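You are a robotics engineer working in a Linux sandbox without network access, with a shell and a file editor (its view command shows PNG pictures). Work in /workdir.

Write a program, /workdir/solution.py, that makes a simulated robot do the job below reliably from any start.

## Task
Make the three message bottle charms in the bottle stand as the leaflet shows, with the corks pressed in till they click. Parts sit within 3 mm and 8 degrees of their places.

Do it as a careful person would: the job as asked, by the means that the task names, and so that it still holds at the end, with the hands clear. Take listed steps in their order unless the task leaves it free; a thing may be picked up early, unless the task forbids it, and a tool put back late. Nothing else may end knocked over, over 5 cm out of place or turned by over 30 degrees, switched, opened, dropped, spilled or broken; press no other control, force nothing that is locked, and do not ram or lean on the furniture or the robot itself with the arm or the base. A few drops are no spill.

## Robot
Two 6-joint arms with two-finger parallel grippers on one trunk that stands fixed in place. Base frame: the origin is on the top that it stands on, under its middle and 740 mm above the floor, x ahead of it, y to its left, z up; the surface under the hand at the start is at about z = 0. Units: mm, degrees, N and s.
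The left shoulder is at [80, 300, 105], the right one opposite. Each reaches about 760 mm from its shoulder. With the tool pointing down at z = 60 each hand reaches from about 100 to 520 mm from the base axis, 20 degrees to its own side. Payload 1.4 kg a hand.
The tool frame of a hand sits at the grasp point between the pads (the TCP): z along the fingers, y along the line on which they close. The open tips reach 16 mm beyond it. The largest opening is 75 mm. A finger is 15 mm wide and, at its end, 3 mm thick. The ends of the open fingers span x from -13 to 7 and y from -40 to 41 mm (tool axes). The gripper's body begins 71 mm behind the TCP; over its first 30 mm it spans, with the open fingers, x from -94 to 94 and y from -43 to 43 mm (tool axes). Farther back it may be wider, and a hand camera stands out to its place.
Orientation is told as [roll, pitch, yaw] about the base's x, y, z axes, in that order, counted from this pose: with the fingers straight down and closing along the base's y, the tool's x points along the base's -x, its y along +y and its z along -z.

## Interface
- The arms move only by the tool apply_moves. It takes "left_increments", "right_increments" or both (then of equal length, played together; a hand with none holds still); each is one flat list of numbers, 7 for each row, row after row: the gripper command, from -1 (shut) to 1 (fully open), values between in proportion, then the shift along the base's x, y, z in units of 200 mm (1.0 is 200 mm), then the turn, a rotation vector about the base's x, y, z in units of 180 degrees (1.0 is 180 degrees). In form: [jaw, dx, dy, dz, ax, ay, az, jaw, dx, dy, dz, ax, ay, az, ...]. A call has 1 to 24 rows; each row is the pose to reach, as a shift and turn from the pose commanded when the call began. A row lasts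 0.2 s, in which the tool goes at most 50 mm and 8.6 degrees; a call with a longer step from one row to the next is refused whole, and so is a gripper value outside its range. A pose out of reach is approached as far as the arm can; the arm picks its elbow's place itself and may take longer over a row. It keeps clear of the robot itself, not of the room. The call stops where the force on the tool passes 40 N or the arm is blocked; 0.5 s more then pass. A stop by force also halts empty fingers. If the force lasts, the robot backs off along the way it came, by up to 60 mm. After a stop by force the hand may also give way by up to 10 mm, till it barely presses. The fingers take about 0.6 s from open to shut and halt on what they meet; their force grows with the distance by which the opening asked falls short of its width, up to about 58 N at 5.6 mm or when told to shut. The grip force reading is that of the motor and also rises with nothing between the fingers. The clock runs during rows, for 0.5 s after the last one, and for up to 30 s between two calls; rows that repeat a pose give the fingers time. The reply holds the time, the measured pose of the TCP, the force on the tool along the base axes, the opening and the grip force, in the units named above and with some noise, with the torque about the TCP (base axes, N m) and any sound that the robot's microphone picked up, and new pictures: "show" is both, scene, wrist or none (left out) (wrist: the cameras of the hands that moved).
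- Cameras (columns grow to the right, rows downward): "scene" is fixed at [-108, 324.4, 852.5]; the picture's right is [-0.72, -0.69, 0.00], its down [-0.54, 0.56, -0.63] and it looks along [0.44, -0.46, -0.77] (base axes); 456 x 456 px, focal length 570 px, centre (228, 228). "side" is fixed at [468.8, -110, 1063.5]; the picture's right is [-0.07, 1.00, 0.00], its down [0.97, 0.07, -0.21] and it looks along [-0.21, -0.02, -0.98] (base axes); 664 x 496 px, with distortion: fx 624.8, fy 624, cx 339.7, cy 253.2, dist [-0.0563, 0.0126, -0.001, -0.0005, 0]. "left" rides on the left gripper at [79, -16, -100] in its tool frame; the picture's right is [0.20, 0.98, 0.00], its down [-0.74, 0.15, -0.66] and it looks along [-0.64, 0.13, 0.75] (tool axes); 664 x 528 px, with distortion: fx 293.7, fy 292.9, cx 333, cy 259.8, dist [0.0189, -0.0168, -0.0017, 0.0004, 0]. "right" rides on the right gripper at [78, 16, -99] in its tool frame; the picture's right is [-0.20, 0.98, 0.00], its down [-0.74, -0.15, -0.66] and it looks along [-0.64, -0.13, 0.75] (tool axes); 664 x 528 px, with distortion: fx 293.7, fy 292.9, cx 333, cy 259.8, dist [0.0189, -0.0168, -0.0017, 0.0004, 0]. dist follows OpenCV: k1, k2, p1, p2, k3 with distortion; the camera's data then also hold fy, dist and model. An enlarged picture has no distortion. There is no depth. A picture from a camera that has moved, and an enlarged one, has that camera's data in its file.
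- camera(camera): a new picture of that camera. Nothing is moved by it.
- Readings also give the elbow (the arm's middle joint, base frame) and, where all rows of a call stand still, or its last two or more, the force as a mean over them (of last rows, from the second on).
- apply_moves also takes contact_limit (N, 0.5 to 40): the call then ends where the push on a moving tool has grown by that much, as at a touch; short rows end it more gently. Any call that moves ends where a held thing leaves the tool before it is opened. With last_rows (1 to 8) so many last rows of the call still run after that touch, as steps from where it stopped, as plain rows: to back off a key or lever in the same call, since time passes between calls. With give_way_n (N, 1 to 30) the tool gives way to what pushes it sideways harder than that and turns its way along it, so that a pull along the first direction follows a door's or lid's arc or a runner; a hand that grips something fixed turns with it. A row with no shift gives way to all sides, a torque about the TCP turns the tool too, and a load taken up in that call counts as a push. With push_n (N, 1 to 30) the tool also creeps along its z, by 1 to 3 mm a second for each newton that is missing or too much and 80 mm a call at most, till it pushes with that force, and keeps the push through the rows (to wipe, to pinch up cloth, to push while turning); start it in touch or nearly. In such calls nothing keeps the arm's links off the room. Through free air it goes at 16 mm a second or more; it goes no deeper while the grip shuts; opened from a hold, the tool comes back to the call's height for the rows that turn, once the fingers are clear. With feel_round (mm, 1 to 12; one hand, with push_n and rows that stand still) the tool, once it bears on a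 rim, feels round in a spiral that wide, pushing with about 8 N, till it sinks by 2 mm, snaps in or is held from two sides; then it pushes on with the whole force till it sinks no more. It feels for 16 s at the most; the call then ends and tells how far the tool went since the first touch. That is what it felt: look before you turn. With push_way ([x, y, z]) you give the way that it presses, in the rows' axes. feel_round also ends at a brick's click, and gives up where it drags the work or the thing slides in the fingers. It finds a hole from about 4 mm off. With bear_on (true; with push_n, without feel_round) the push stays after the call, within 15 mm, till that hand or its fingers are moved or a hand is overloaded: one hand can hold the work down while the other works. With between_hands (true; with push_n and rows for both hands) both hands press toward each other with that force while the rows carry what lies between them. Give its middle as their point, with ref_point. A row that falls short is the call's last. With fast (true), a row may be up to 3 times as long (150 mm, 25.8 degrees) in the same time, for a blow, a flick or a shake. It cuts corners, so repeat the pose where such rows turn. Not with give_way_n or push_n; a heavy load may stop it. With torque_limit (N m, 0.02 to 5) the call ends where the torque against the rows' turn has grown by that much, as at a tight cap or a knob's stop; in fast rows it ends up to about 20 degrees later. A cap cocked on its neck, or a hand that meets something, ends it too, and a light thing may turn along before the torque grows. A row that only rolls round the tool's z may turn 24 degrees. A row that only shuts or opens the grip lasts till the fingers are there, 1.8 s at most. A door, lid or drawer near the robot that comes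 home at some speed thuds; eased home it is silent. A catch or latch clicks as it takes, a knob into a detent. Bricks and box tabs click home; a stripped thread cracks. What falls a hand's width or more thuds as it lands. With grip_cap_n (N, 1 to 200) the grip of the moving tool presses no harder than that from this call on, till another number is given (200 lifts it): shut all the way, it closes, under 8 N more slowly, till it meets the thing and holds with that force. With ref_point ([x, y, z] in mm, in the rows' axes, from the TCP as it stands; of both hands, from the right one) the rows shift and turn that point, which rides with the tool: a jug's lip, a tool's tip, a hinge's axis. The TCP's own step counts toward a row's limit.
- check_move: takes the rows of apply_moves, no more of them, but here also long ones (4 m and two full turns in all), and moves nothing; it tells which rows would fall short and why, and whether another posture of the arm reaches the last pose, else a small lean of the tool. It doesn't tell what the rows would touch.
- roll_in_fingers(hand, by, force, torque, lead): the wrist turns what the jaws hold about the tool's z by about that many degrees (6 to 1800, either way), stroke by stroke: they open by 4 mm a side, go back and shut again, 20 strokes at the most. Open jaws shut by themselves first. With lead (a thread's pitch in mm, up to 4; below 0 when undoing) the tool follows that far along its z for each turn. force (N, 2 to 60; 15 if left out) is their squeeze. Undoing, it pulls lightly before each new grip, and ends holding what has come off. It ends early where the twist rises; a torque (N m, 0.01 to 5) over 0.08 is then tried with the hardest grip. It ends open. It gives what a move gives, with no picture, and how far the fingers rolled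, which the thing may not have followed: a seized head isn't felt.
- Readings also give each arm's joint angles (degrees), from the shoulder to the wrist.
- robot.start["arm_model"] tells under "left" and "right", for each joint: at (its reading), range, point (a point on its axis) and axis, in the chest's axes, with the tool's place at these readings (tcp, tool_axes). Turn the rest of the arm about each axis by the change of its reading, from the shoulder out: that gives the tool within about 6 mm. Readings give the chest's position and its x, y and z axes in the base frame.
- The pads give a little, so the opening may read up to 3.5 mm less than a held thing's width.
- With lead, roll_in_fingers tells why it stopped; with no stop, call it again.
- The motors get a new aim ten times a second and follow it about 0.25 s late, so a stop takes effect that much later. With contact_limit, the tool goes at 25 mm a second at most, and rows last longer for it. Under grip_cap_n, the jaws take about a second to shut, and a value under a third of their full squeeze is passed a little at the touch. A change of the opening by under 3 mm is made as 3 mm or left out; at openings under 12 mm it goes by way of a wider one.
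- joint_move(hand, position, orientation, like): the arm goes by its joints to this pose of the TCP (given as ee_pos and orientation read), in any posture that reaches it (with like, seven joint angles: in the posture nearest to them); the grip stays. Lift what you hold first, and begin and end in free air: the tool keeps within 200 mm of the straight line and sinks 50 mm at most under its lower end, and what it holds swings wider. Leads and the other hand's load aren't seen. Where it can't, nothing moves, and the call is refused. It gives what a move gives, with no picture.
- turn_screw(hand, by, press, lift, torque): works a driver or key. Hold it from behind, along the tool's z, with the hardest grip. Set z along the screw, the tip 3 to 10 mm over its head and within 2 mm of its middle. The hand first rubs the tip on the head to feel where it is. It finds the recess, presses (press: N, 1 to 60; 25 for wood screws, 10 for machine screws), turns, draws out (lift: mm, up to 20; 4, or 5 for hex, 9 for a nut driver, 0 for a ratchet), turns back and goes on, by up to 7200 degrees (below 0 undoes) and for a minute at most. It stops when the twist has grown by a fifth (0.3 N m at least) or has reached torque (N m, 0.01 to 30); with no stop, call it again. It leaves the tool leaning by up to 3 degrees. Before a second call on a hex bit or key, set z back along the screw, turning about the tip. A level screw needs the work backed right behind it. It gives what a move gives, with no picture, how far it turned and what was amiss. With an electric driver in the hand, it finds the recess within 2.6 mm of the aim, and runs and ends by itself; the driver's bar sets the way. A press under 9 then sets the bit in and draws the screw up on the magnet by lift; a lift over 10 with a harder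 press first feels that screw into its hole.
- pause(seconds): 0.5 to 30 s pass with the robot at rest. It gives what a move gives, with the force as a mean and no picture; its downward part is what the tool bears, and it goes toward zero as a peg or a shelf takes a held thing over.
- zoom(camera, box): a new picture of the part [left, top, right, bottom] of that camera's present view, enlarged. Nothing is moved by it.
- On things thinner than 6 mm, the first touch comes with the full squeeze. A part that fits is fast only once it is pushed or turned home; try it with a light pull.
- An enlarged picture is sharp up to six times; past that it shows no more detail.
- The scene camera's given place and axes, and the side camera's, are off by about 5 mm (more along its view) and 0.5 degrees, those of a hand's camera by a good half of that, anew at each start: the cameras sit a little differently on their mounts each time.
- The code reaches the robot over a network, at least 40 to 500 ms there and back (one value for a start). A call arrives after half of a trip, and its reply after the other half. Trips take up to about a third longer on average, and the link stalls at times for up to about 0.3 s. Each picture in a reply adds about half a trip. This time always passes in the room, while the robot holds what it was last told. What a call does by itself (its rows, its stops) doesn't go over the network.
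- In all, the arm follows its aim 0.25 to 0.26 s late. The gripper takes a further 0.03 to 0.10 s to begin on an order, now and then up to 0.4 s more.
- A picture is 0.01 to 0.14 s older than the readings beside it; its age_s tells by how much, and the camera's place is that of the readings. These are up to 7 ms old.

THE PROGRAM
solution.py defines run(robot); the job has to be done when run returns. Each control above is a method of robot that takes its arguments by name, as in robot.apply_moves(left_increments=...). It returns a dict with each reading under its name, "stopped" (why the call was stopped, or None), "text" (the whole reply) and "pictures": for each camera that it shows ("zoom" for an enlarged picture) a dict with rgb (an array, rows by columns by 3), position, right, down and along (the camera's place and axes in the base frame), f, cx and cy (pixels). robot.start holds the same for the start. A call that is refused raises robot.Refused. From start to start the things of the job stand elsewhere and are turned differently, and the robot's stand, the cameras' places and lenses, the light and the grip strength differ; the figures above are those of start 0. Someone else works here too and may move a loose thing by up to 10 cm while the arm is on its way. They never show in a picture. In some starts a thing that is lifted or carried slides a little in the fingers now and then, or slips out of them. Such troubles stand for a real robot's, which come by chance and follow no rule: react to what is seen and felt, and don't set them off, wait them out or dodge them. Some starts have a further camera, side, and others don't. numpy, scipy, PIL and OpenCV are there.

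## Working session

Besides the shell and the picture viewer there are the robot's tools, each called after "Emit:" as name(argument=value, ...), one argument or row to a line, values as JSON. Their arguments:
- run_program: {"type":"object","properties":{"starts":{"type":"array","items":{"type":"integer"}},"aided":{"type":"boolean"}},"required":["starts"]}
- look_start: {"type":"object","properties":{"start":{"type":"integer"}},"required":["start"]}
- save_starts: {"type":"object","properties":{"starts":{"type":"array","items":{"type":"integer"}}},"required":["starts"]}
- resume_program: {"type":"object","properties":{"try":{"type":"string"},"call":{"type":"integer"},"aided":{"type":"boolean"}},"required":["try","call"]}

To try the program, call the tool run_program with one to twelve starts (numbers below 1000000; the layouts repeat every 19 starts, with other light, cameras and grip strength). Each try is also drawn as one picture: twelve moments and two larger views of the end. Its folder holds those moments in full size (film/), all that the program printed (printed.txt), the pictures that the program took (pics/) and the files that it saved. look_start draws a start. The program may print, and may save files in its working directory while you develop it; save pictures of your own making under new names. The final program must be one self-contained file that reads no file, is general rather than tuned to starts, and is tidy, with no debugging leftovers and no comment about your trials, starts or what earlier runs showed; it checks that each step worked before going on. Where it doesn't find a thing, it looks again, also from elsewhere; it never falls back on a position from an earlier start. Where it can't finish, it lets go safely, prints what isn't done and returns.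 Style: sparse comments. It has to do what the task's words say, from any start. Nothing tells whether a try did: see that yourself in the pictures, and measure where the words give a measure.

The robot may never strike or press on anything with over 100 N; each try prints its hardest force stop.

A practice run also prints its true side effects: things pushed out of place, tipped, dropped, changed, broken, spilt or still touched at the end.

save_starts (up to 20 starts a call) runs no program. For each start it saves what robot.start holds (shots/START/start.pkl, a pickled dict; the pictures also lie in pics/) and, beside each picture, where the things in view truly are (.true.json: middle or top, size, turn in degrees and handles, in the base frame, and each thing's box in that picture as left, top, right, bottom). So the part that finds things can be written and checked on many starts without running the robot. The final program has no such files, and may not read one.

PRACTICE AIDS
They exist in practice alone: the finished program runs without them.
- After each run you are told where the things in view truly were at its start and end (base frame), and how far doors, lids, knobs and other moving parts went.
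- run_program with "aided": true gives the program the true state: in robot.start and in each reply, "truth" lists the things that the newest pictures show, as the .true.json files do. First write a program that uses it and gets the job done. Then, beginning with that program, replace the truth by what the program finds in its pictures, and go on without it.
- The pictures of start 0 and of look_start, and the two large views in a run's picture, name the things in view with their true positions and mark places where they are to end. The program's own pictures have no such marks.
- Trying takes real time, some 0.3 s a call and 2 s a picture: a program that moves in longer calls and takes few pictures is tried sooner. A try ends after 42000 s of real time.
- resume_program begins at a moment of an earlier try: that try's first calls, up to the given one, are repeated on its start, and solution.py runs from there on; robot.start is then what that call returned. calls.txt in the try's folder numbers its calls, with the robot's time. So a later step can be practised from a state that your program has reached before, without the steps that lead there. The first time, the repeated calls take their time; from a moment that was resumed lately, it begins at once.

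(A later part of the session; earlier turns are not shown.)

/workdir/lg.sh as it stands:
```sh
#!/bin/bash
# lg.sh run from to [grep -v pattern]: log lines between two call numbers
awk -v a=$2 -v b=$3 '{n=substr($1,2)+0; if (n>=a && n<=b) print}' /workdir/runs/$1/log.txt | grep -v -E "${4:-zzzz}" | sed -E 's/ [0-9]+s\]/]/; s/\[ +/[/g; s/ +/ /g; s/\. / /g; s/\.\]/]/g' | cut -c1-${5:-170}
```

```bash
cd /workdir && ./lg.sh 030_start90 398 445 'seated|line|jaw' 130; ./lg.sh 030_start90 765 790 'seated|line|jaw' 130
```

```text
[400] look v145 right [-37 28 -12 63 0 1] ['sc'] inno [0.49 0.1 ]
[401] follow f78 red scroll [376.4 -536.9 22.9] [0 -0 1] err [0.3 0.2 -0.1] tilt 0/0
[407] BUMP [-48 33 0]
[409] look v147 right [-14 -36 37 79 3 23] ['sc'] ASTRAY {'stand'} inno [0.52 0.06]
[410] gauge f79 red scroll [168.9 -322.6 113.3] [-0.01 -0 1 ] q0.67 at [0.8 -0.4 17.3] ax [-0.18 0 -0.98] err [16.8 -12.3 0.3] til
[410] NOFOLLOW f80 bottle [167.4 -321.6 41 ] [0 -0 1] err [-31.3 21.3 0 ] tilt 0/0
[412] look v149 right [22 -25 31 85 -5 -39] ['bo'] ASTRAY {'stand'} inno [0.66 0.08]
[412] TROUBLE install scroll 2 the stand was not found again
[414] look v150 right [5 -10 35 55 -1 -2] ['bo', 'sc'] ASTRAY {'stand'} inno [0.8 0.1]
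[415] gauge f81 red scroll [280.2 -278.6 57.9] [-0 -0 1] q0.64 at [1.4 -0.3 17.7] ax [-0.18 0 -0.98] err [15.5 -10.9 0.9] tilt 0/0
[422] look v152 right [5 -10 35 55 -1 -2] ['bo', 'sc'] ASTRAY {'stand'} inno [0.21 0.07]
[423] follow f82 red scroll [281.3 -279.6 14.7] [0.01 -0 1 ] err [16.7 -10.9 -0.3] tilt 1/0
[423] BEGIN install scroll 2 clock 706.6
[425] look v154 right [6 11 9 81 12 55] ['sc'] ASTRAY {'stand'} inno [0.15 0.14]
[426] seen f83 red scroll [280.8 -280 14.2] [0 -0.01 1 ] q0.71 c1.00 m0.179 k0.0 err [16.2 -11.3 -0.8] tilt 0/0
[427] seen f84 bottle [215.3 -242.7 40.1] [0 0 1] q0.76 c0.16 m0.014 k1.0 err [14.2 -11.8 -0.9] tilt 0/0
[428] seen f85 bottle [212.3 -363.7 35.7] [0 0.02 1 ] q0.46 c0.74 m0.016 k-0.9 err [13.6 -20.8 -5.3] tilt 1/0
[428] PLAN red scroll [281 -280 15] [0 -0 1] right home cost 9 at [0 0 18] lean -0 open 26 fab 364 4s
[431] look v158 right [6 0 26 63 -0 -2] ['bo', 'sc'] ASTRAY {'stand'} inno [0.53 0.07]
[432] follow f86 red scroll [281.3 -279.7 14.7] [0 -0 1] err [16.7 -11 -0.3] tilt 0/0
[433] NOT f87 bottle [218.5 -302.2 29 ] [0 -0 1] q0.58 c0.18 m0.058 k1.0 err [19.2 -15.3 -12 ] tilt 0/0
[441] look v161 right [21 -25 31 85 -5 -39] ['bo'] ASTRAY {'stand'} inno [0.42 0.02]
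[441] TROUBLE install scroll 2 the stand was not found again
[443] look v162 right [-2 -1 27 64 -1 6] ['sc'] ASTRAY {'stand'} inno [0.62 0.17]
[444] gauge f88 red scroll [279.8 -302.5 58.6] [-0 -0 1] q0.58 at [-1.1 -0.3 17.7] ax [-0 -0 -1] err [16.4 -10.8 -0.4] tilt 0/0
[766] look v264 right [-54 -4 22 84 -14 35] ['sc', 'st'] inno [0.38 0.12]
[767] PEER 2 v265 slant 0 ['bottle', 'pearl', 'scroll']
[767] follow f149 cork [215.5 -354.5 76.3] [-0 -0 1] err [0.2 -0.3 0.3] tilt 0/0
[767] BEGIN align 0 clock 1287.5
[769] look v266 right [-30 -23 37 83 -18 59] ['st'] inno [0.8 0.14]
[770] PEER 0 v267 slant 0 ['bottle', 'cork', 'pearl', 'scroll']
[770] follow f150 cork [216.1 -241.9 76.5] [0 -0 1] err [0.3 0.3 0.5] tilt 0/0
[770] eyelet 92.0 0.84
[770] BEGIN align 1 clock 1290.6
[770] BUMP [-55 -4 -1]
[773] look v268 right [17 -27 30 84 -0 -28] ['bo', 'sc'] ASTRAY {'stand'} inno [0.99 0.04]
[773] TROUBLE align 1 the stand was not found again
[773] BEGIN align 2 clock 1298.5
[775] look v269 right [-59 -16 27 85 -9 15] ['sc'] ASTRAY {'stand'} inno [0.29 0.06]
[775] TROUBLE align 2 the stand was not found again
[775] BEGIN align 1 clock 1306.8
[777] look v270 right [16 -26 30 85 -1 -28] ['bo', 'sc'] ASTRAY {'stand'} inno [0.73 0.08]
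[777] TROUBLE align 1 the stand was not found again
[777] BEGIN align 2 clock 1314.9
[779] look v271 right [-59 -16 27 85 -8 15] ['sc'] ASTRAY {'stand'} inno [0.53 0.07]
[779] TROUBLE align 2 the stand was not found again
[780] END
```

```bash
cd /workdir; ls; wc -l src/*; cat build.sh; cat src/f_cell.py
```

```text
__pycache__
b1.txt
b2.txt
bak
bench.py
big.py
build.sh
cases.py
dev.py
e1.py
ed.py
fake.py
fits.py
ins.py
lg.sh
log.txt
mont.py
old_geom.py
old_view.py
peers.py
pics
replan.py
res.sh
runs
shots
slips.py
solution.py
src
start0
t1.py
t10.py
t11.py
t12.py
t13.py
t14.py
t15.py
t16.py
t17.py
t18.py
t19.py
t2.py
t20.py
t21.py
t22.py
t23.py
t24.py
t25.py
t26.py
t3.py
t30.py
t31.py
t32.py
t33.py
t34.py
t35.py
t36.py
t37.py
t38.py
t39.py
t4.py
t40.py
t41.py
t42.py
t43.py
t44.py
t45.py
t46.py
t47.py
t48.py
t49.py
t5.py
t50.py
t51.py
t52.py
t53.py
t54.py
t55.py
t56.py
t57.py
t6.py
t7.py
t8.py
t9.py
tab.py
tf.py
tg.py
tl.py
tn.py
tr.py
v
vs.py
wig.py
   179 src/a_geom.py
    93 src/b_view.py
   299 src/c_room.py
   519 src/d_parts.py
   278 src/e_arm.py
   225 src/f_cell.py
   231 src/g_sight.py
   263 src/h_plan.py
   358 src/i_job.py
     6 src/w_run.py
    45 src/x_collect.py
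   131 src/x_dev.py
     5 src/x_exp.py
    49 src/x_fing.py
    14 src/x_fric.py
    22 src/x_inj.py
    47 src/x_pinch.py
    12 src/x_res.py
    24 src/x_restore.py
  2800 total
#!/bin/bash
# usage: build.sh [extra src names]
cd /workdir; cat src/[a-w]_*.py $(for n in "$@"; do echo src/$n.py; done) > solution.py; python3 -m py_compile solution.py


# ---------------------------------------------------------------- finding ways

RINGS = grid([-75, -25, 25, 75], [-50], [FELT_Z + 7])
# The table's far, left and right edges from the stand; walls or furniture may rise there.
TABLE = (425, 684, -640)


def outside(d):
    """Distance from a box, given the distances from its pairs of faces."""
    return norm(np.maximum(d, 0)) + np.minimum(d.max(-1), 0)


def box_distance(own, y, a, b, top):
    return outside(np.stack([np.abs(own[..., 0]) - a, np.abs(own[..., 1] - y) - b, own[..., 2] - top], axis=-1))


class Cell:
    """Both arms and what stands round them."""

    def __init__(self, robot):
        self.robot, self.estimate = robot, Estimate()
        self.arms = {hand: Arm(robot, hand, self.estimate) for hand in ("right", "left")}
        self.leaflet, self.parts, self.cloth, self.astray = None, [], Cloth(), set()
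        self.random = np.random.default_rng(0)

    def other(self, arm):
        return self.arms["left" if arm.hand == "right" else "right"]

    def ground(self, pts):
        """Height of the table, board or rack under some points."""
        z = np.zeros(np.shape(pts)[:-1])
        for name, place in self.estimate.places().items():
            x, y, _ = np.moveaxis(move(inv(place), pts), -1, 0)
            for middle, a, b, top in fixture_boxes(name) + [(0, *FELT, FELT_Z)] * (name != "stand"):
                z = np.maximum(z, top * ((np.abs(x) < a) & (np.abs(y - middle) < b)))
        return z

    def behind_leaflet(self, pts):
        x, y, z = np.moveaxis(move(inv(self.leaflet), pts), -1, 0)
        return -outside(np.stack([np.abs(x) - 214, 0.45 * z - 0.89 * y - 1, z - 270], axis=-1))

    def distance(self, pts, skip=(), cloth=12.0):
        """Distance from points to the nearest thing on the table; the fabric may be entered by some mm."""
        shape, pts = pts.shape[:-1], pts.reshape(-1, 3)
        d = np.minimum(pts[:, 2], np.hypot(pts[:, 0] - 8 + 0.22 * np.maximum(pts[:, 2] - 100, 0), pts[:, 1]) - 58)
        if self.leaflet is None:
            limits = [d, pts[:, 2] - 80, 0.9 * (400 - pts[:, 0]) + 0.45 * pts[:, 2], 380 - pts[:, 1], 840 + pts[:, 1]]
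            return np.min(limits, axis=0).reshape(shape)
        x, y = (pts[:, :2] - self.estimate["stand"][:2]).T
        d = np.min([d, -self.behind_leaflet(pts), TABLE[0] - x, TABLE[1] - y, y - TABLE[2]], axis=0)
        low = pts[:, 2] < 115
        near, e = pts[low], d[low]
        e = np.minimum(e, self.cloth.distance(near) + cloth)
        for name, place in self.estimate.places().items():
            own = move(inv(place), near)
            close = (own[:, 2] < 65) & (np.abs(own[:, :2]).max(1) < 175)
            gaps = [box_distance(own[close], *box) for box in fixture_boxes(name)]
            if name == "scroll board":
                gaps += [norm(own[close] - ring) - 10 for ring in RINGS]
            e[close] = np.minimum(e[close], np.min(gaps, axis=0))
        for part in self.parts:
            if part not in skip:
                close = np.flatnonzero(np.abs(near[:, 1] - part.place[1]) < part.reach + 45)
                close = close[np.abs(near[close] - part.place).max(1) < part.reach + 45]
                if len(close):
                    e[close] = np.minimum(e[close], part.distance(near[close]))
        d[low] = e
        return d.reshape(shape)

    def room_for(self, arm, q, opening, skip=(), fine=True):
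        """Free room round the arm at each set of joint angles; far below zero where they are out of range."""
        q = np.asarray(q).reshape(-1, 6)
        room = np.full(len(q), -99.0)
        balls = self.other(arm).parked(ARM_BALLS + UPPER_BALLS + [(5, (440, 0, 410), 115)])
        for chunk in np.array_split(np.flatnonzero(slack(q) > 0), len(q) // 300 + 1):
            if len(chunk):
                frames = arm.frames(q[chunk])
                pts, radii = arm.shape(frames, opening, fine)
                d = (self.distance(pts, skip) - radii).min(1)
                pts, radii = arm.shape(frames, opening, False)
                for centre, radius in balls:
                    d = np.minimum(d, (norm(pts - centre) - radii).min(1) - radius - 5)
                hand = move(frames[5] @ TOOL, np.vstack([arm.camera_points[:27], skin(BODY[0], 45), [(0, 0, 16)]]))
                for k, centre, radius in ARM_BALLS + UPPER_BALLS:
                    if k < 3:
                        d = np.minimum(d, norm(hand - move(frames[k], [centre])).min(1) - radius - (6 if k else 30))
                room[chunk] = d
        return room

    def way(self, arm, goal):
        """Sets of joint angles to go through, clear of everything."""
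        start, skip = arm.aim, [arm.held]

        def room(q):
            free = self.room_for(arm, q, arm.opening, skip)
            if arm.held is not None:
                free = np.minimum(free, self.distance(move(arm.true_pose(q) @ arm.grasp, arm.held.points()), skip).min(1))
            return free

        ends = room(np.array([start, goal]))

        def tightest(stops):
            """The least room on a way, leaving out what its ends make unavoidable."""
            q = np.vstack([np.linspace(a, b, int(np.abs(a - b).max() / 2.0) + 2) for a, b in zip([start] + stops, stops)])
            tips = arm.true_pose(q)[:, :3, 3]
            lowest = np.minimum(*[min(tips[k, 2], 95) - 8 + 0.6 * norm(tips - tips[k]) for k in (0, -1)])
            too_low = (np.minimum(lowest, 100) - tips[:, 2]).max()
            need = np.minimum(*[min(end, 15) - 0.5 + 0.12 * np.maximum(np.abs(q - q[k]).max(1) * 2, norm(tips - tips[k]))
                                for end, k in zip(ends, (0, -1))])
            free = room(q)
            return free[free < need].min(initial=99.0 if too_low < 0 else 7 - too_low / 15)

        def raised(q, by):
            T = arm.true_pose(q)
            for inward in (0, 0.5, 1.0):
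                back = unit((arm.base[:3, 3] - T[:3, 3]) * (1, 1, 0)) * by * inward
                up = np.clip(arm.joints_for(shift(EZ * by + back) @ T), LOW + 1, HIGH - 1)
                if np.isfinite(up).all():
                    return up
            return q

        tries = [[goal]] + [[raised(start, a), raised(goal, b), goal] for a, b in ((30, 30), (70, 70), (0, 110), (110, 0), (120, 120))]
        best = (-99.0, None)
        for k in range(90):
            if k < len(tries):
                stops = tries[k]
            else:
                middle = np.clip((start + goal) / 2 + self.random.normal((0, -15, -10, 0, 0, 0), 14), LOW + 1, HIGH - 1)
                stops = [raised(start, self.random.uniform(5, 90)), middle, raised(goal, self.random.uniform(5, 90)), goal]
            best = max(best, (tightest(stops), stops), key=lambda way: way[0])
            if best[0] > max(22 - 0.6 * max(k - 10, 0), 4):
                return best[1]
        return None

    def travel(self, arm, goal):
        stops = self.way(arm, goal) if slack(goal) > 0 else None
        if stops is None:
            raise Trouble(f"no free way for the {arm.hand} arm")
        arm.swing(stops)

    def park(self, arm):
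        if np.abs(arm.q - PARKED).max() > 3:
            self.travel(arm, PARKED)

    def look(self, arm):
        """A wide picture whose pose is fitted to the fixtures."""
        view, camera = arm.picture()
        if arm.held is not None:
            view.hide(move(arm.tool @ arm.grasp, arm.held.points()), 3.0)
        view.matched, lost = self.estimate.update(view, arm.hand, camera)
        for name in RACKS:
            if name in lost or (name not in self.estimate.known and (name != "stand" or view.matched)):
                if self.estimate.find(view, arm.hand, camera, name):
                    view.matched.append(name)
        self.astray = self.astray.union(lost).difference(view.matched)
        arm.balance(view)
        return view

    def clear_view(self, eye, target):
        """How far the line of sight to a point passes from everything but the part that is there."""
        line = target + unit(eye - target) * np.arange(16, norm(eye - target), 5.0)[:, None]
        return self.distance(line, [part for part in self.parts if part.distance(target) < 3], cloth=6.0).min()

    def viewpoints(self, arm, target, distance, slant=0.0, unlike=(), across=None):
        """Joint angles from which the hand's camera has a point in plain view, best first."""
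        rays = np.array([-turn(EZ, b) @ turn(EY, a) @ EZ for a in range(0, 61, 10) for b in range(0, 360, 30 if a else 360)])
        rolls = turn(EZ, np.arange(0, 360, 15.0))
        sight = unit(arm.lens[:3, :3] @ (0, -0.42, 1))
        frames, costs = [], []
        for ray in rays:
            R = along_axis(ray) @ rolls @ along_axis(sight).T
            frames.append(pose(R, target - ray * distance - R @ arm.lens[:3, 3]))
            cost = abs(angle(ray, -EZ) - slant) + (0 if across is None else max(40 - angle(ray, across), 0))
            if self.leaflet is not None:
                cost += 4 * np.clip(9 - self.clear_view(target - ray * distance, target), 0, 15)
            costs.append(cost)
        q = arm.joints_for(np.concatenate(frames))
        cost = np.repeat(costs, len(rolls)) + 0.08 * np.abs(q - arm.q).max(1)
        for seen in unlike:
            cost += 0.5 * np.maximum(70 - np.abs(q - seen).max(1), 0)
        q, cost = q[slack(q) > 2], cost[slack(q) > 2]
        q = q[np.argsort(cost)[:300]]
        return q[self.room_for(arm, q, arm.opening, fine=False) > 25]

    def look_at(self, arm, target, distance, **options):
        self.park(self.other(arm))
        for q in self.viewpoints(arm, target, distance, **options)[:4]:
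            stops = self.way(arm, q)
            if stops is not None:
                arm.swing(stops)
                return self.look(arm)
        return None

    def seek_stand(self, arm):
        """Looks from higher up for a stand that did not show in its place."""
        middle, used = self.estimate.place("stand")[:3, 3], []
        for distance, slant in ((290, 0), (290, 25), (350, 10), (250, 35), (320, 35), (380, 20)):
            self.look_at(arm, middle, distance, slant=slant, unlike=used)
            used.append(arm.q)
            if "stand" not in self.astray:
                return
        raise Trouble("the stand was not found again")

    def map_room(self):
        """Finds the boards, the stand and the leaflet, and calibrates both arms on them."""
        views = []
        tours = {"right": [(320, -480), (300, -250), (360, -20), (340, -400), (300, -200), (330, -600)],
                 "left": [(340, 40), (380, 120), (320, -40), (360, 20)]}
        for hand, targets in tours.items():
            arm, used = self.arms[hand], []
            for k, target in enumerate(targets * 2):
                if k >= len(targets) and len(self.estimate.known) == len(RACKS):
                    break
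                view = self.look_at(arm, np.array([*target, 0.0]), 370 if k < 3 else 300, slant=10 * (k % 3), unlike=used)
                used.append(arm.q)
                if view is not None and view.matched:
                    views.append(view)
        missing = set(RACKS) - self.estimate.known
        if missing:
            raise Trouble("not found: " + ", ".join(missing))
        self.leaflet = find_leaflet(views, self.estimate.places())
        for view in views:
            self.cloth.carve(view)
```

```bash
cd /workdir; cat src/i_job.py src/w_run.py; cat src/x_inj.py
```

```text
# ---------------------------------------------------------------- handling parts

SQUEEZE = {"bottle": 35, "pearl": 14, "scroll": 10, "cork": 25}
IN_GRIP, ON_TOP = (10, 15, 20, 24), (12, 20, 26, 30, 30)
NUDGES = np.vstack([np.zeros((2, 3)), 1.5 * bearing(np.array([0.0, 120, 240]))])


class Hands(Planner):
    """Takes parts, carries them and puts them in."""

    def grip(self, arm, part, hold):
        """Goes over a part, looks once more and takes hold of it; gives the picture from above it."""
        in_part = inv(part.T) @ hold.tool
        self.park(self.other(arm))
        arm.set_opening(hold.opening)
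        self.travel(arm, arm.joints_for(above(hold.tool, HOVER)))
        wide = self.look(arm)
        if self.clear_view(wide.eye, part.place) > 2:
            if not self.follow_up(part, self.zoom(arm, wide, (part.place, part.reach + 12))):
                raise Trouble(f"the {part} does not show where it was")
            self.seat(part)
        self.scan(arm, wide, part.place, 130)
        tool = part.T @ in_part
        if self.room_for(arm, arm.joints_for(tool), hold.opening, [part])[0] < 0:
            raise Trouble(f"no room to take the {part}")
        arm.approach(*[above(tool, by) for by in (26, 14, 6, 0)])
        for _ in range(2):
            if norm(arm.short_of(tool)) > 1.6:
                arm.approach(tool)
        arm.set_opening(0, grip_cap_n=SQUEEZE[part.kind])
        grasp = as_held(part, inv(arm.tool) @ part.T)
        if not 2 * part.radius - 4 < arm.opening < part.width(grasp) + 2:
            raise Trouble(f"the fingers missed the {part}")
        arm.held, arm.taken, arm.grasp = part, grasp, grasp
        return wide

    def lift(self, arm, part, hold):
        """Picks a part up; tells whether it came without the fabric."""
        before = self.grip(arm, part, hold)
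        arm.rise(above(arm.tool, HOVER))
        if hold.fabric > 2 * FABRIC_GAP:
            return True
        before.hide(move(part.T, part.points()), 3.0)
        return not cloth_moved(before, self.look(arm), part.place)

    def measure(self, arm, slot=None):
        """Looks at the held part, and at the bottle that it is meant for."""
        part, bottle = arm.held, self.installed.get(("bottle", slot))
        if not arm.holds():
            raise Trouble(f"the {part} has left the fingers")
        balls = [(move(arm.tool, arm.grasp[:3, 3]), part.reach + 14)] + [(self.mouth(part.kind, slot), 16) for _ in range(bottle is not None)]
        view = self.zoom(arm, self.look(arm), *balls)
        self.gauge(arm, view)
        if part.kind == "cork" and slot is not None:
            arm.grasp = arm.grasp @ inv(part.T) @ part.eyelet(view)[0]
        if bottle is not None:
            view.hide(move(part.T, part.points()), 2.0)
            if self.follow_up(bottle, view, 2):
                self.seat(bottle)

    def carry(self, arm, target, slot=None):
        """Brings the held part over a target, as measured there; gives the hold for it, if there is one."""
        moved, stand_sure = False, slot is None
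        for _ in range(7):
            if "stand" in self.astray and not stand_sure:
                self.seek_stand(arm)
                stand_sure = True
            aim = target()
            hold = None if aim is None else self.putting(arm, arm.held, arm.grasp, aim)
            if hold is None:
                break
            far, turned = gap(above(hold.tool, HOVER), arm.tool)
            if moved and far < 12 and turned < 9:
                return hold
            stops = self.way(arm, arm.joints_for(above(hold.tool, HOVER)))
            if stops is None:
                self.tried.append(hold.tool)
                continue
            arm.swing(stops)
            moved = True
            try:
                self.measure(arm, slot)
            except Trouble:
                if slot is not None or not arm.holds():
                    raise
        return None

    def let_go(self, arm, opening):
        part, tool = arm.held, arm.tool
        part.T, part.P, part.view = tool @ arm.grasp, spread(1.0, 2.0), None
        arm.set_opening(opening)
        arm.held = None
        arm.rise(above(tool, HOVER))

    def set_down(self, arm, planned=None):
        """Puts the held part down as planned, or else wherever the grasp allows; tells whether it stayed so."""
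        part = arm.held
        part.T = arm.tool @ arm.grasp
        level = unit(part.axis * (1, 1, 0) + 1e-3 * EX)
        for target in (planned, self.put_aside(part), self.put_aside(part, level), self.put_aside(part, part.axis, (0, 5, 10))):
            hold = self.carry(arm, lambda: target)
            if hold is not None:
                break
        else:
            hold = self.straight_down(arm)
        arm.approach(*[above(hold.tool, by) for by in (20, 9, 4)])
        arm.line(hold.tool, 3.0)
        self.let_go(arm, hold.opening)
        stayed = self.follow_up(part, self.zoom(arm, self.look(arm), (part.place, part.reach + 12)))
        if stayed:
            self.seat(part)
        return stayed

    def straight_down(self, arm):
        """The lowest hold right under the hand in which nothing is touched."""
        part, opening = arm.held, arm.opening + 8
        tools = shift(np.outer(np.arange(0, 400, 2.0), -EZ)) @ arm.tool
        room = np.minimum(self.room_for(arm, arm.joints_for(tools), opening, [part]),
                          self.distance(move(tools @ arm.grasp, part.points()), [part]).min(1))
        return Hold(0.0, tools[np.argmin(np.r_[room[1:] > 0.5, False])], opening, 0.0)

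    def insert(self, arm, slot):
        """Brings the held part home and lets go of it."""
        part = arm.held

        def target():
            return self.in_stand(part, arm.grasp, slot, measured=True)

        def home():
            """The tool's pose at the end, and how deep the part is in by then."""
            if target() is None:
                raise Trouble(f"the {part} has slid in the fingers")
            place = target().poses[0, :3, 3]
            return pose(heading_kept, place) @ inv(arm.grasp), (self.mouth(part.kind, slot) - place)[2] + part.depth(EZ)

        hold = self.carry(arm, target, slot)
        if hold is None:
            raise Trouble(f"the {part} sits badly in the fingers")
        heading_kept = (hold.tool @ arm.grasp)[:3, :3]
        self.tried.append(hold.tool)
        for aside in NUDGES:
            tool, depth = home()
            arm.approach(*[shift(EZ * (max(depth, 0) + by)) @ tool for by in (18, 11)])
            self.measure(arm, slot)
            tool, depth = home()
            tool = shift(aside) @ tool
            if norm(arm.short_of(tool)[:2]) > 12:
                raise Trouble(f"the {part} is not over its place any more")
            for _ in range(3):
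                arm.approach(*[shift(EZ * (max(depth, 0) + by)) @ tool for by in (6, 2.5)])
                if norm(arm.short_of(tool)[:2]) < 0.6:
                    break
            inside = shift(EZ * max(depth - 7, 0)) @ tool
            stopped = arm.line(inside, 2.5)
            if not stopped and arm.short_of(inside)[2] < -2.6:
                stopped = arm.wiggle(inside)
            if not stopped and arm.short_of(inside)[2] > -3.2:
                break
        else:
            raise Trouble(f"the {part} does not go in")
        if part.kind == "cork":
            arm.set_opening(0, grip_cap_n=200)
            self.press(arm, IN_GRIP)
        else:
            arm.line(tool, 2.5)
        self.let_go(arm, hold.opening)

    @staticmethod
    def press(arm, forces):
        """Presses ever harder till the cork clicks, and takes the push off again."""
        for newtons in forces:
            if not arm.snapped:
                arm.push(newtons)
        arm.ease_off()

    def press_on_top(self, arm, cork, slot):
        """Presses a cork that stands loose in its bottle with the fingertips, one on each side of the eyelet."""
        wide = self.look(arm)
        cork.T = pose(along_axis(EZ, cork.T[:3, :3]), self.mouth("cork", slot) + EZ * (SEATED["cork"] + 1))
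        if not self.follow_up(cork, self.zoom(arm, wide, (cork.place, cork.reach + 12))):
            raise Trouble("the cork does not stand in its bottle")
        top = self.mouth("cork", slot) + EZ * (SEATED["cork"] + 7)
        tool = pose(along_axis(-EZ, arm.tool[:3, :3]), top) @ shift(-16 * EZ)
        arm.set_opening(10)
        arm.approach(*[shift(EZ * by) @ tool for by in (22, 14, 9, 1)])
        self.press(arm, ON_TOP)
        arm.rise(above(tool, HOVER))

    def free_hands(self):
        """After a mishap: brings both hands into free air and empties them."""
        for arm in self.arms.values():
            if arm.held is not None and not arm.holds():
                arm.held.T = arm.tool @ arm.grasp
                self.forget(arm.held)
                arm.held = None
            if arm.held is None and arm.jaw == -1:
                arm.set_opening(arm.opening + 9)
            if arm.tool[2, 3] < 105 and self.room_for(arm, arm.q, arm.opening, [arm.held])[0] < 25:
                arm.rise(above(arm.tool, min(HOVER, 120 - arm.tool[2, 3])))
            if arm.held is not None:
                self.set_down(arm)


# ---------------------------------------------------------------- the job

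ORDER = {"bottle": [None] * 3, "pearl": PEARLS, "scroll": SCROLLS, "cork": [None] * 3}
SLOTS = ("left", "middle", "right")


class Job(Hands):
    """Makes the charms in the leaflet's order, and checks each step."""

    def __init__(self, robot):
        super().__init__(robot)
        self.aligned = set()

    def peer(self, slot):
        """An enlarged picture from straight above a place in the stand."""
        for hand in ("right", "right", "left", "left"):
            arm, mouth = self.arms[hand], self.mouth("bottle", slot)
            wide = self.look_at(arm, mouth + EZ * 48, 185)
            if wide is not None and "stand" in self.astray:
                self.seek_stand(arm)
            elif wide is not None and norm(self.mouth("bottle", slot) - mouth) < 8:
                return self.zoom(arm, wide, (mouth + EZ * 48, 22))
        raise Trouble("no view into the stand")

    def confirm(self, part, slot):
        """Looks whether a part is in its place, and notes it as done if so."""
        view = self.peer(slot)
        part.T = pose(along_axis(EZ, part.T[:3, :3]), self.mouth(part.kind, slot) + EZ * SEATED[part.kind])
        part.P = spread(1.0, 1.5)
        if part.kind in ("bottle", "cork"):
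            there = self.follow_up(part, view) and norm((part.place - self.mouth(part.kind, slot))[:2]) < 2
        else:
            there = part.shows_inside(view)
        if not there:
            self.forget(part)
            raise Trouble(f"the {part} is not in the stand")
        self.seat(part)
        part.home, self.installed[part.kind, slot] = slot, part

    def fetch(self, kind, slot):
        """A loose part for a slot, freshly measured, or None."""
        look = ORDER[kind][slot] or kind

        def loose():
            return [part for part in self.parts if part.look == look and part.home is None]

        def effort(part):
            away = norm(part.place - self.mouth(kind, slot))
            return -999 if away < 25 else away - 300 * part.axis[2] + 900 * part.tries

        for _ in range(4):
            if look in self.last_seen or all(part.tries for part in loose()):
                self.survey([look], self.last_seen.pop(look, self.mouth(kind, slot)))
            self.weed()
            if not loose():
                break
            part = min(loose(), key=effort)
            if self.inspect(part):
                part.tries += 1
                return part
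        return None

    def install(self, kind, slot):
        part, failures = self.fetch(kind, slot), len(self.tried)
        if part is None and kind in ("bottle", "cork"):
            raise Trouble(f"no loose {kind} was found")
        if part is None:
            # It may have dropped into its bottle.
            self.parts.append(new_part(ORDER[kind][slot]))
            return self.confirm(self.parts[-1], slot)
        for _ in range(6):
            plan = self.plan(part, slot)
            if plan is None:
                raise Trouble(f"no way to take the {part}")
            arm = plan.arm
            self.tried.append(plan.pick.tool)
            alone = self.lift(arm, part, plan.pick)
            if alone and plan.target is None:
                break
            stayed = self.set_down(arm, plan.target if alone else self.close_by(part, arm.grasp, 24))
            if not alone:
                self.cloth.extend(move(arm.tool, EZ * 12))
            if not stayed and not self.inspect(part):
                raise Trouble(f"the {part} did not stay where it was set down")
        else:
            raise Trouble(f"the {part} did not get to the stand")
        arm.snapped = False
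        try:
            self.insert(arm, slot)
        except Trouble:
            if arm.held is None or arm.holds() or norm((arm.tool[:3, 3] - self.mouth(kind, slot))[:2]) > 30:
                raise
            self.let_go(arm, 2 * part.radius + 8)
        if kind == "cork" and not arm.snapped:
            self.press_on_top(arm, part, slot)
            if not arm.snapped:
                raise Trouble("the cork did not click")
        self.confirm(part, slot)
        del self.tried[failures:]

    def align(self, slot):
        """Turns a finished charm in the stand till its eyelet faces the front."""
        cork = self.installed["cork", slot]
        for _ in range(4):
            view = self.peer(slot)
            if not self.follow_up(cork, view):
                raise Trouble("a cork does not show in the stand")
            cork.T = cork.eyelet(view)[0]
            askew = wrap(heading(cork.T[:3, 0]) - self.estimate["stand"][2], 180)
            if abs(askew) < 4:
                return self.aligned.add(slot)
            self.twist(cork, -askew)

    def twist(self, cork, degrees):
        arm, tools = self.arms["right"], cork.T @ pose(SPINS) @ inv(pose(DOWN, EZ * 13))
        for share in (1.0, 0.5, 0.25):
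            spin = pose(turn(EZ, degrees * share))
            free = self.room_for(arm, arm.joints_for(cork.T @ spin @ inv(cork.T) @ tools), 34, [cork]) > 2
            for _, hold in self.holds(arm, tools[free], np.zeros(free.sum()), [34, 28], [cork]):
                self.grip(arm, cork, hold)
                arm.line(arm.tool @ arm.grasp @ spin @ inv(arm.grasp), 8.0)
                return self.let_go(arm, hold.opening)
        raise Trouble("no way to turn the charm")

    def attempt(self, step, *arguments):
        try:
            self.free_hands()
            step(*arguments)
        except (Trouble, self.robot.Refused, ValueError, IndexError, cv2.error) as trouble:
            print(f"Mishap: {trouble}.")

    def work(self):
        self.map_room()
        self.survey(COUNTS)
        before = None
        for kind in ORDER:
            for slot in [0, 1, 2] * 6:
                if (kind, slot) not in self.installed and (before is None or (before, slot) in self.installed):
                    self.attempt(self.install, kind, slot)
            before = kind
        for slot in [0, 1, 2] * 2:
            if ("cork", slot) in self.installed and slot not in self.aligned:
                self.attempt(self.align, slot)

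    def finish(self):
        for arm in list(self.arms.values()) * 2:
            self.attempt(self.park, arm)
        for slot, name in enumerate(SLOTS):
            undone = [kind for kind in ORDER if (kind, slot) not in self.installed]
            if undone:
                print(f"Not done: the {name} charm lacks its {', '.join(undone)}.")
            elif slot not in self.aligned:
                print(f"Not done: the eyelet of the {name} charm is askew.")


def run(robot):
    job = Job(robot)
    job.attempt(job.work)
    job.finish()

_run = run
def run(robot):
    rng = np.random.default_rng(int(abs(robot.start['right_ee_pos'][1]) * 10))
    todo = {('bottle', int(rng.integers(3))), (('pearl', 'scroll')[rng.integers(2)], int(rng.integers(3))), ('cork', int(rng.integers(3)))}
    def bump(cell):
        before = cell.estimate.place('stand'); d = np.r_[bearing(rng.uniform(-50, 50) + 180 * rng.integers(2))[:2] * rng.uniform(30, 70), rng.uniform(-8, 8)]
        cell.estimate.x[cell.estimate.index['stand']] += d; say('BUMP', d.round())
        for p in cell.parts:
            if p.home is not None: p.T = cell.estimate.place('stand') @ inv(before) @ p.T
    _insert = Hands.insert
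    def insert(self, arm, slot):
        if (arm.held.kind, slot) in todo: todo.remove((arm.held.kind, slot)); bump(self)
        _insert(self, arm, slot)
    Hands.insert = insert
    _align = Job.align
    def align(self, slot):
        if slot == 1 and not DEV.get('bumped'): DEV['bumped'] = 1; bump(self)
        _align(self, slot)
    Job.align = align
    try: _run(Spy(robot))
    finally: say('END'); finish()
```

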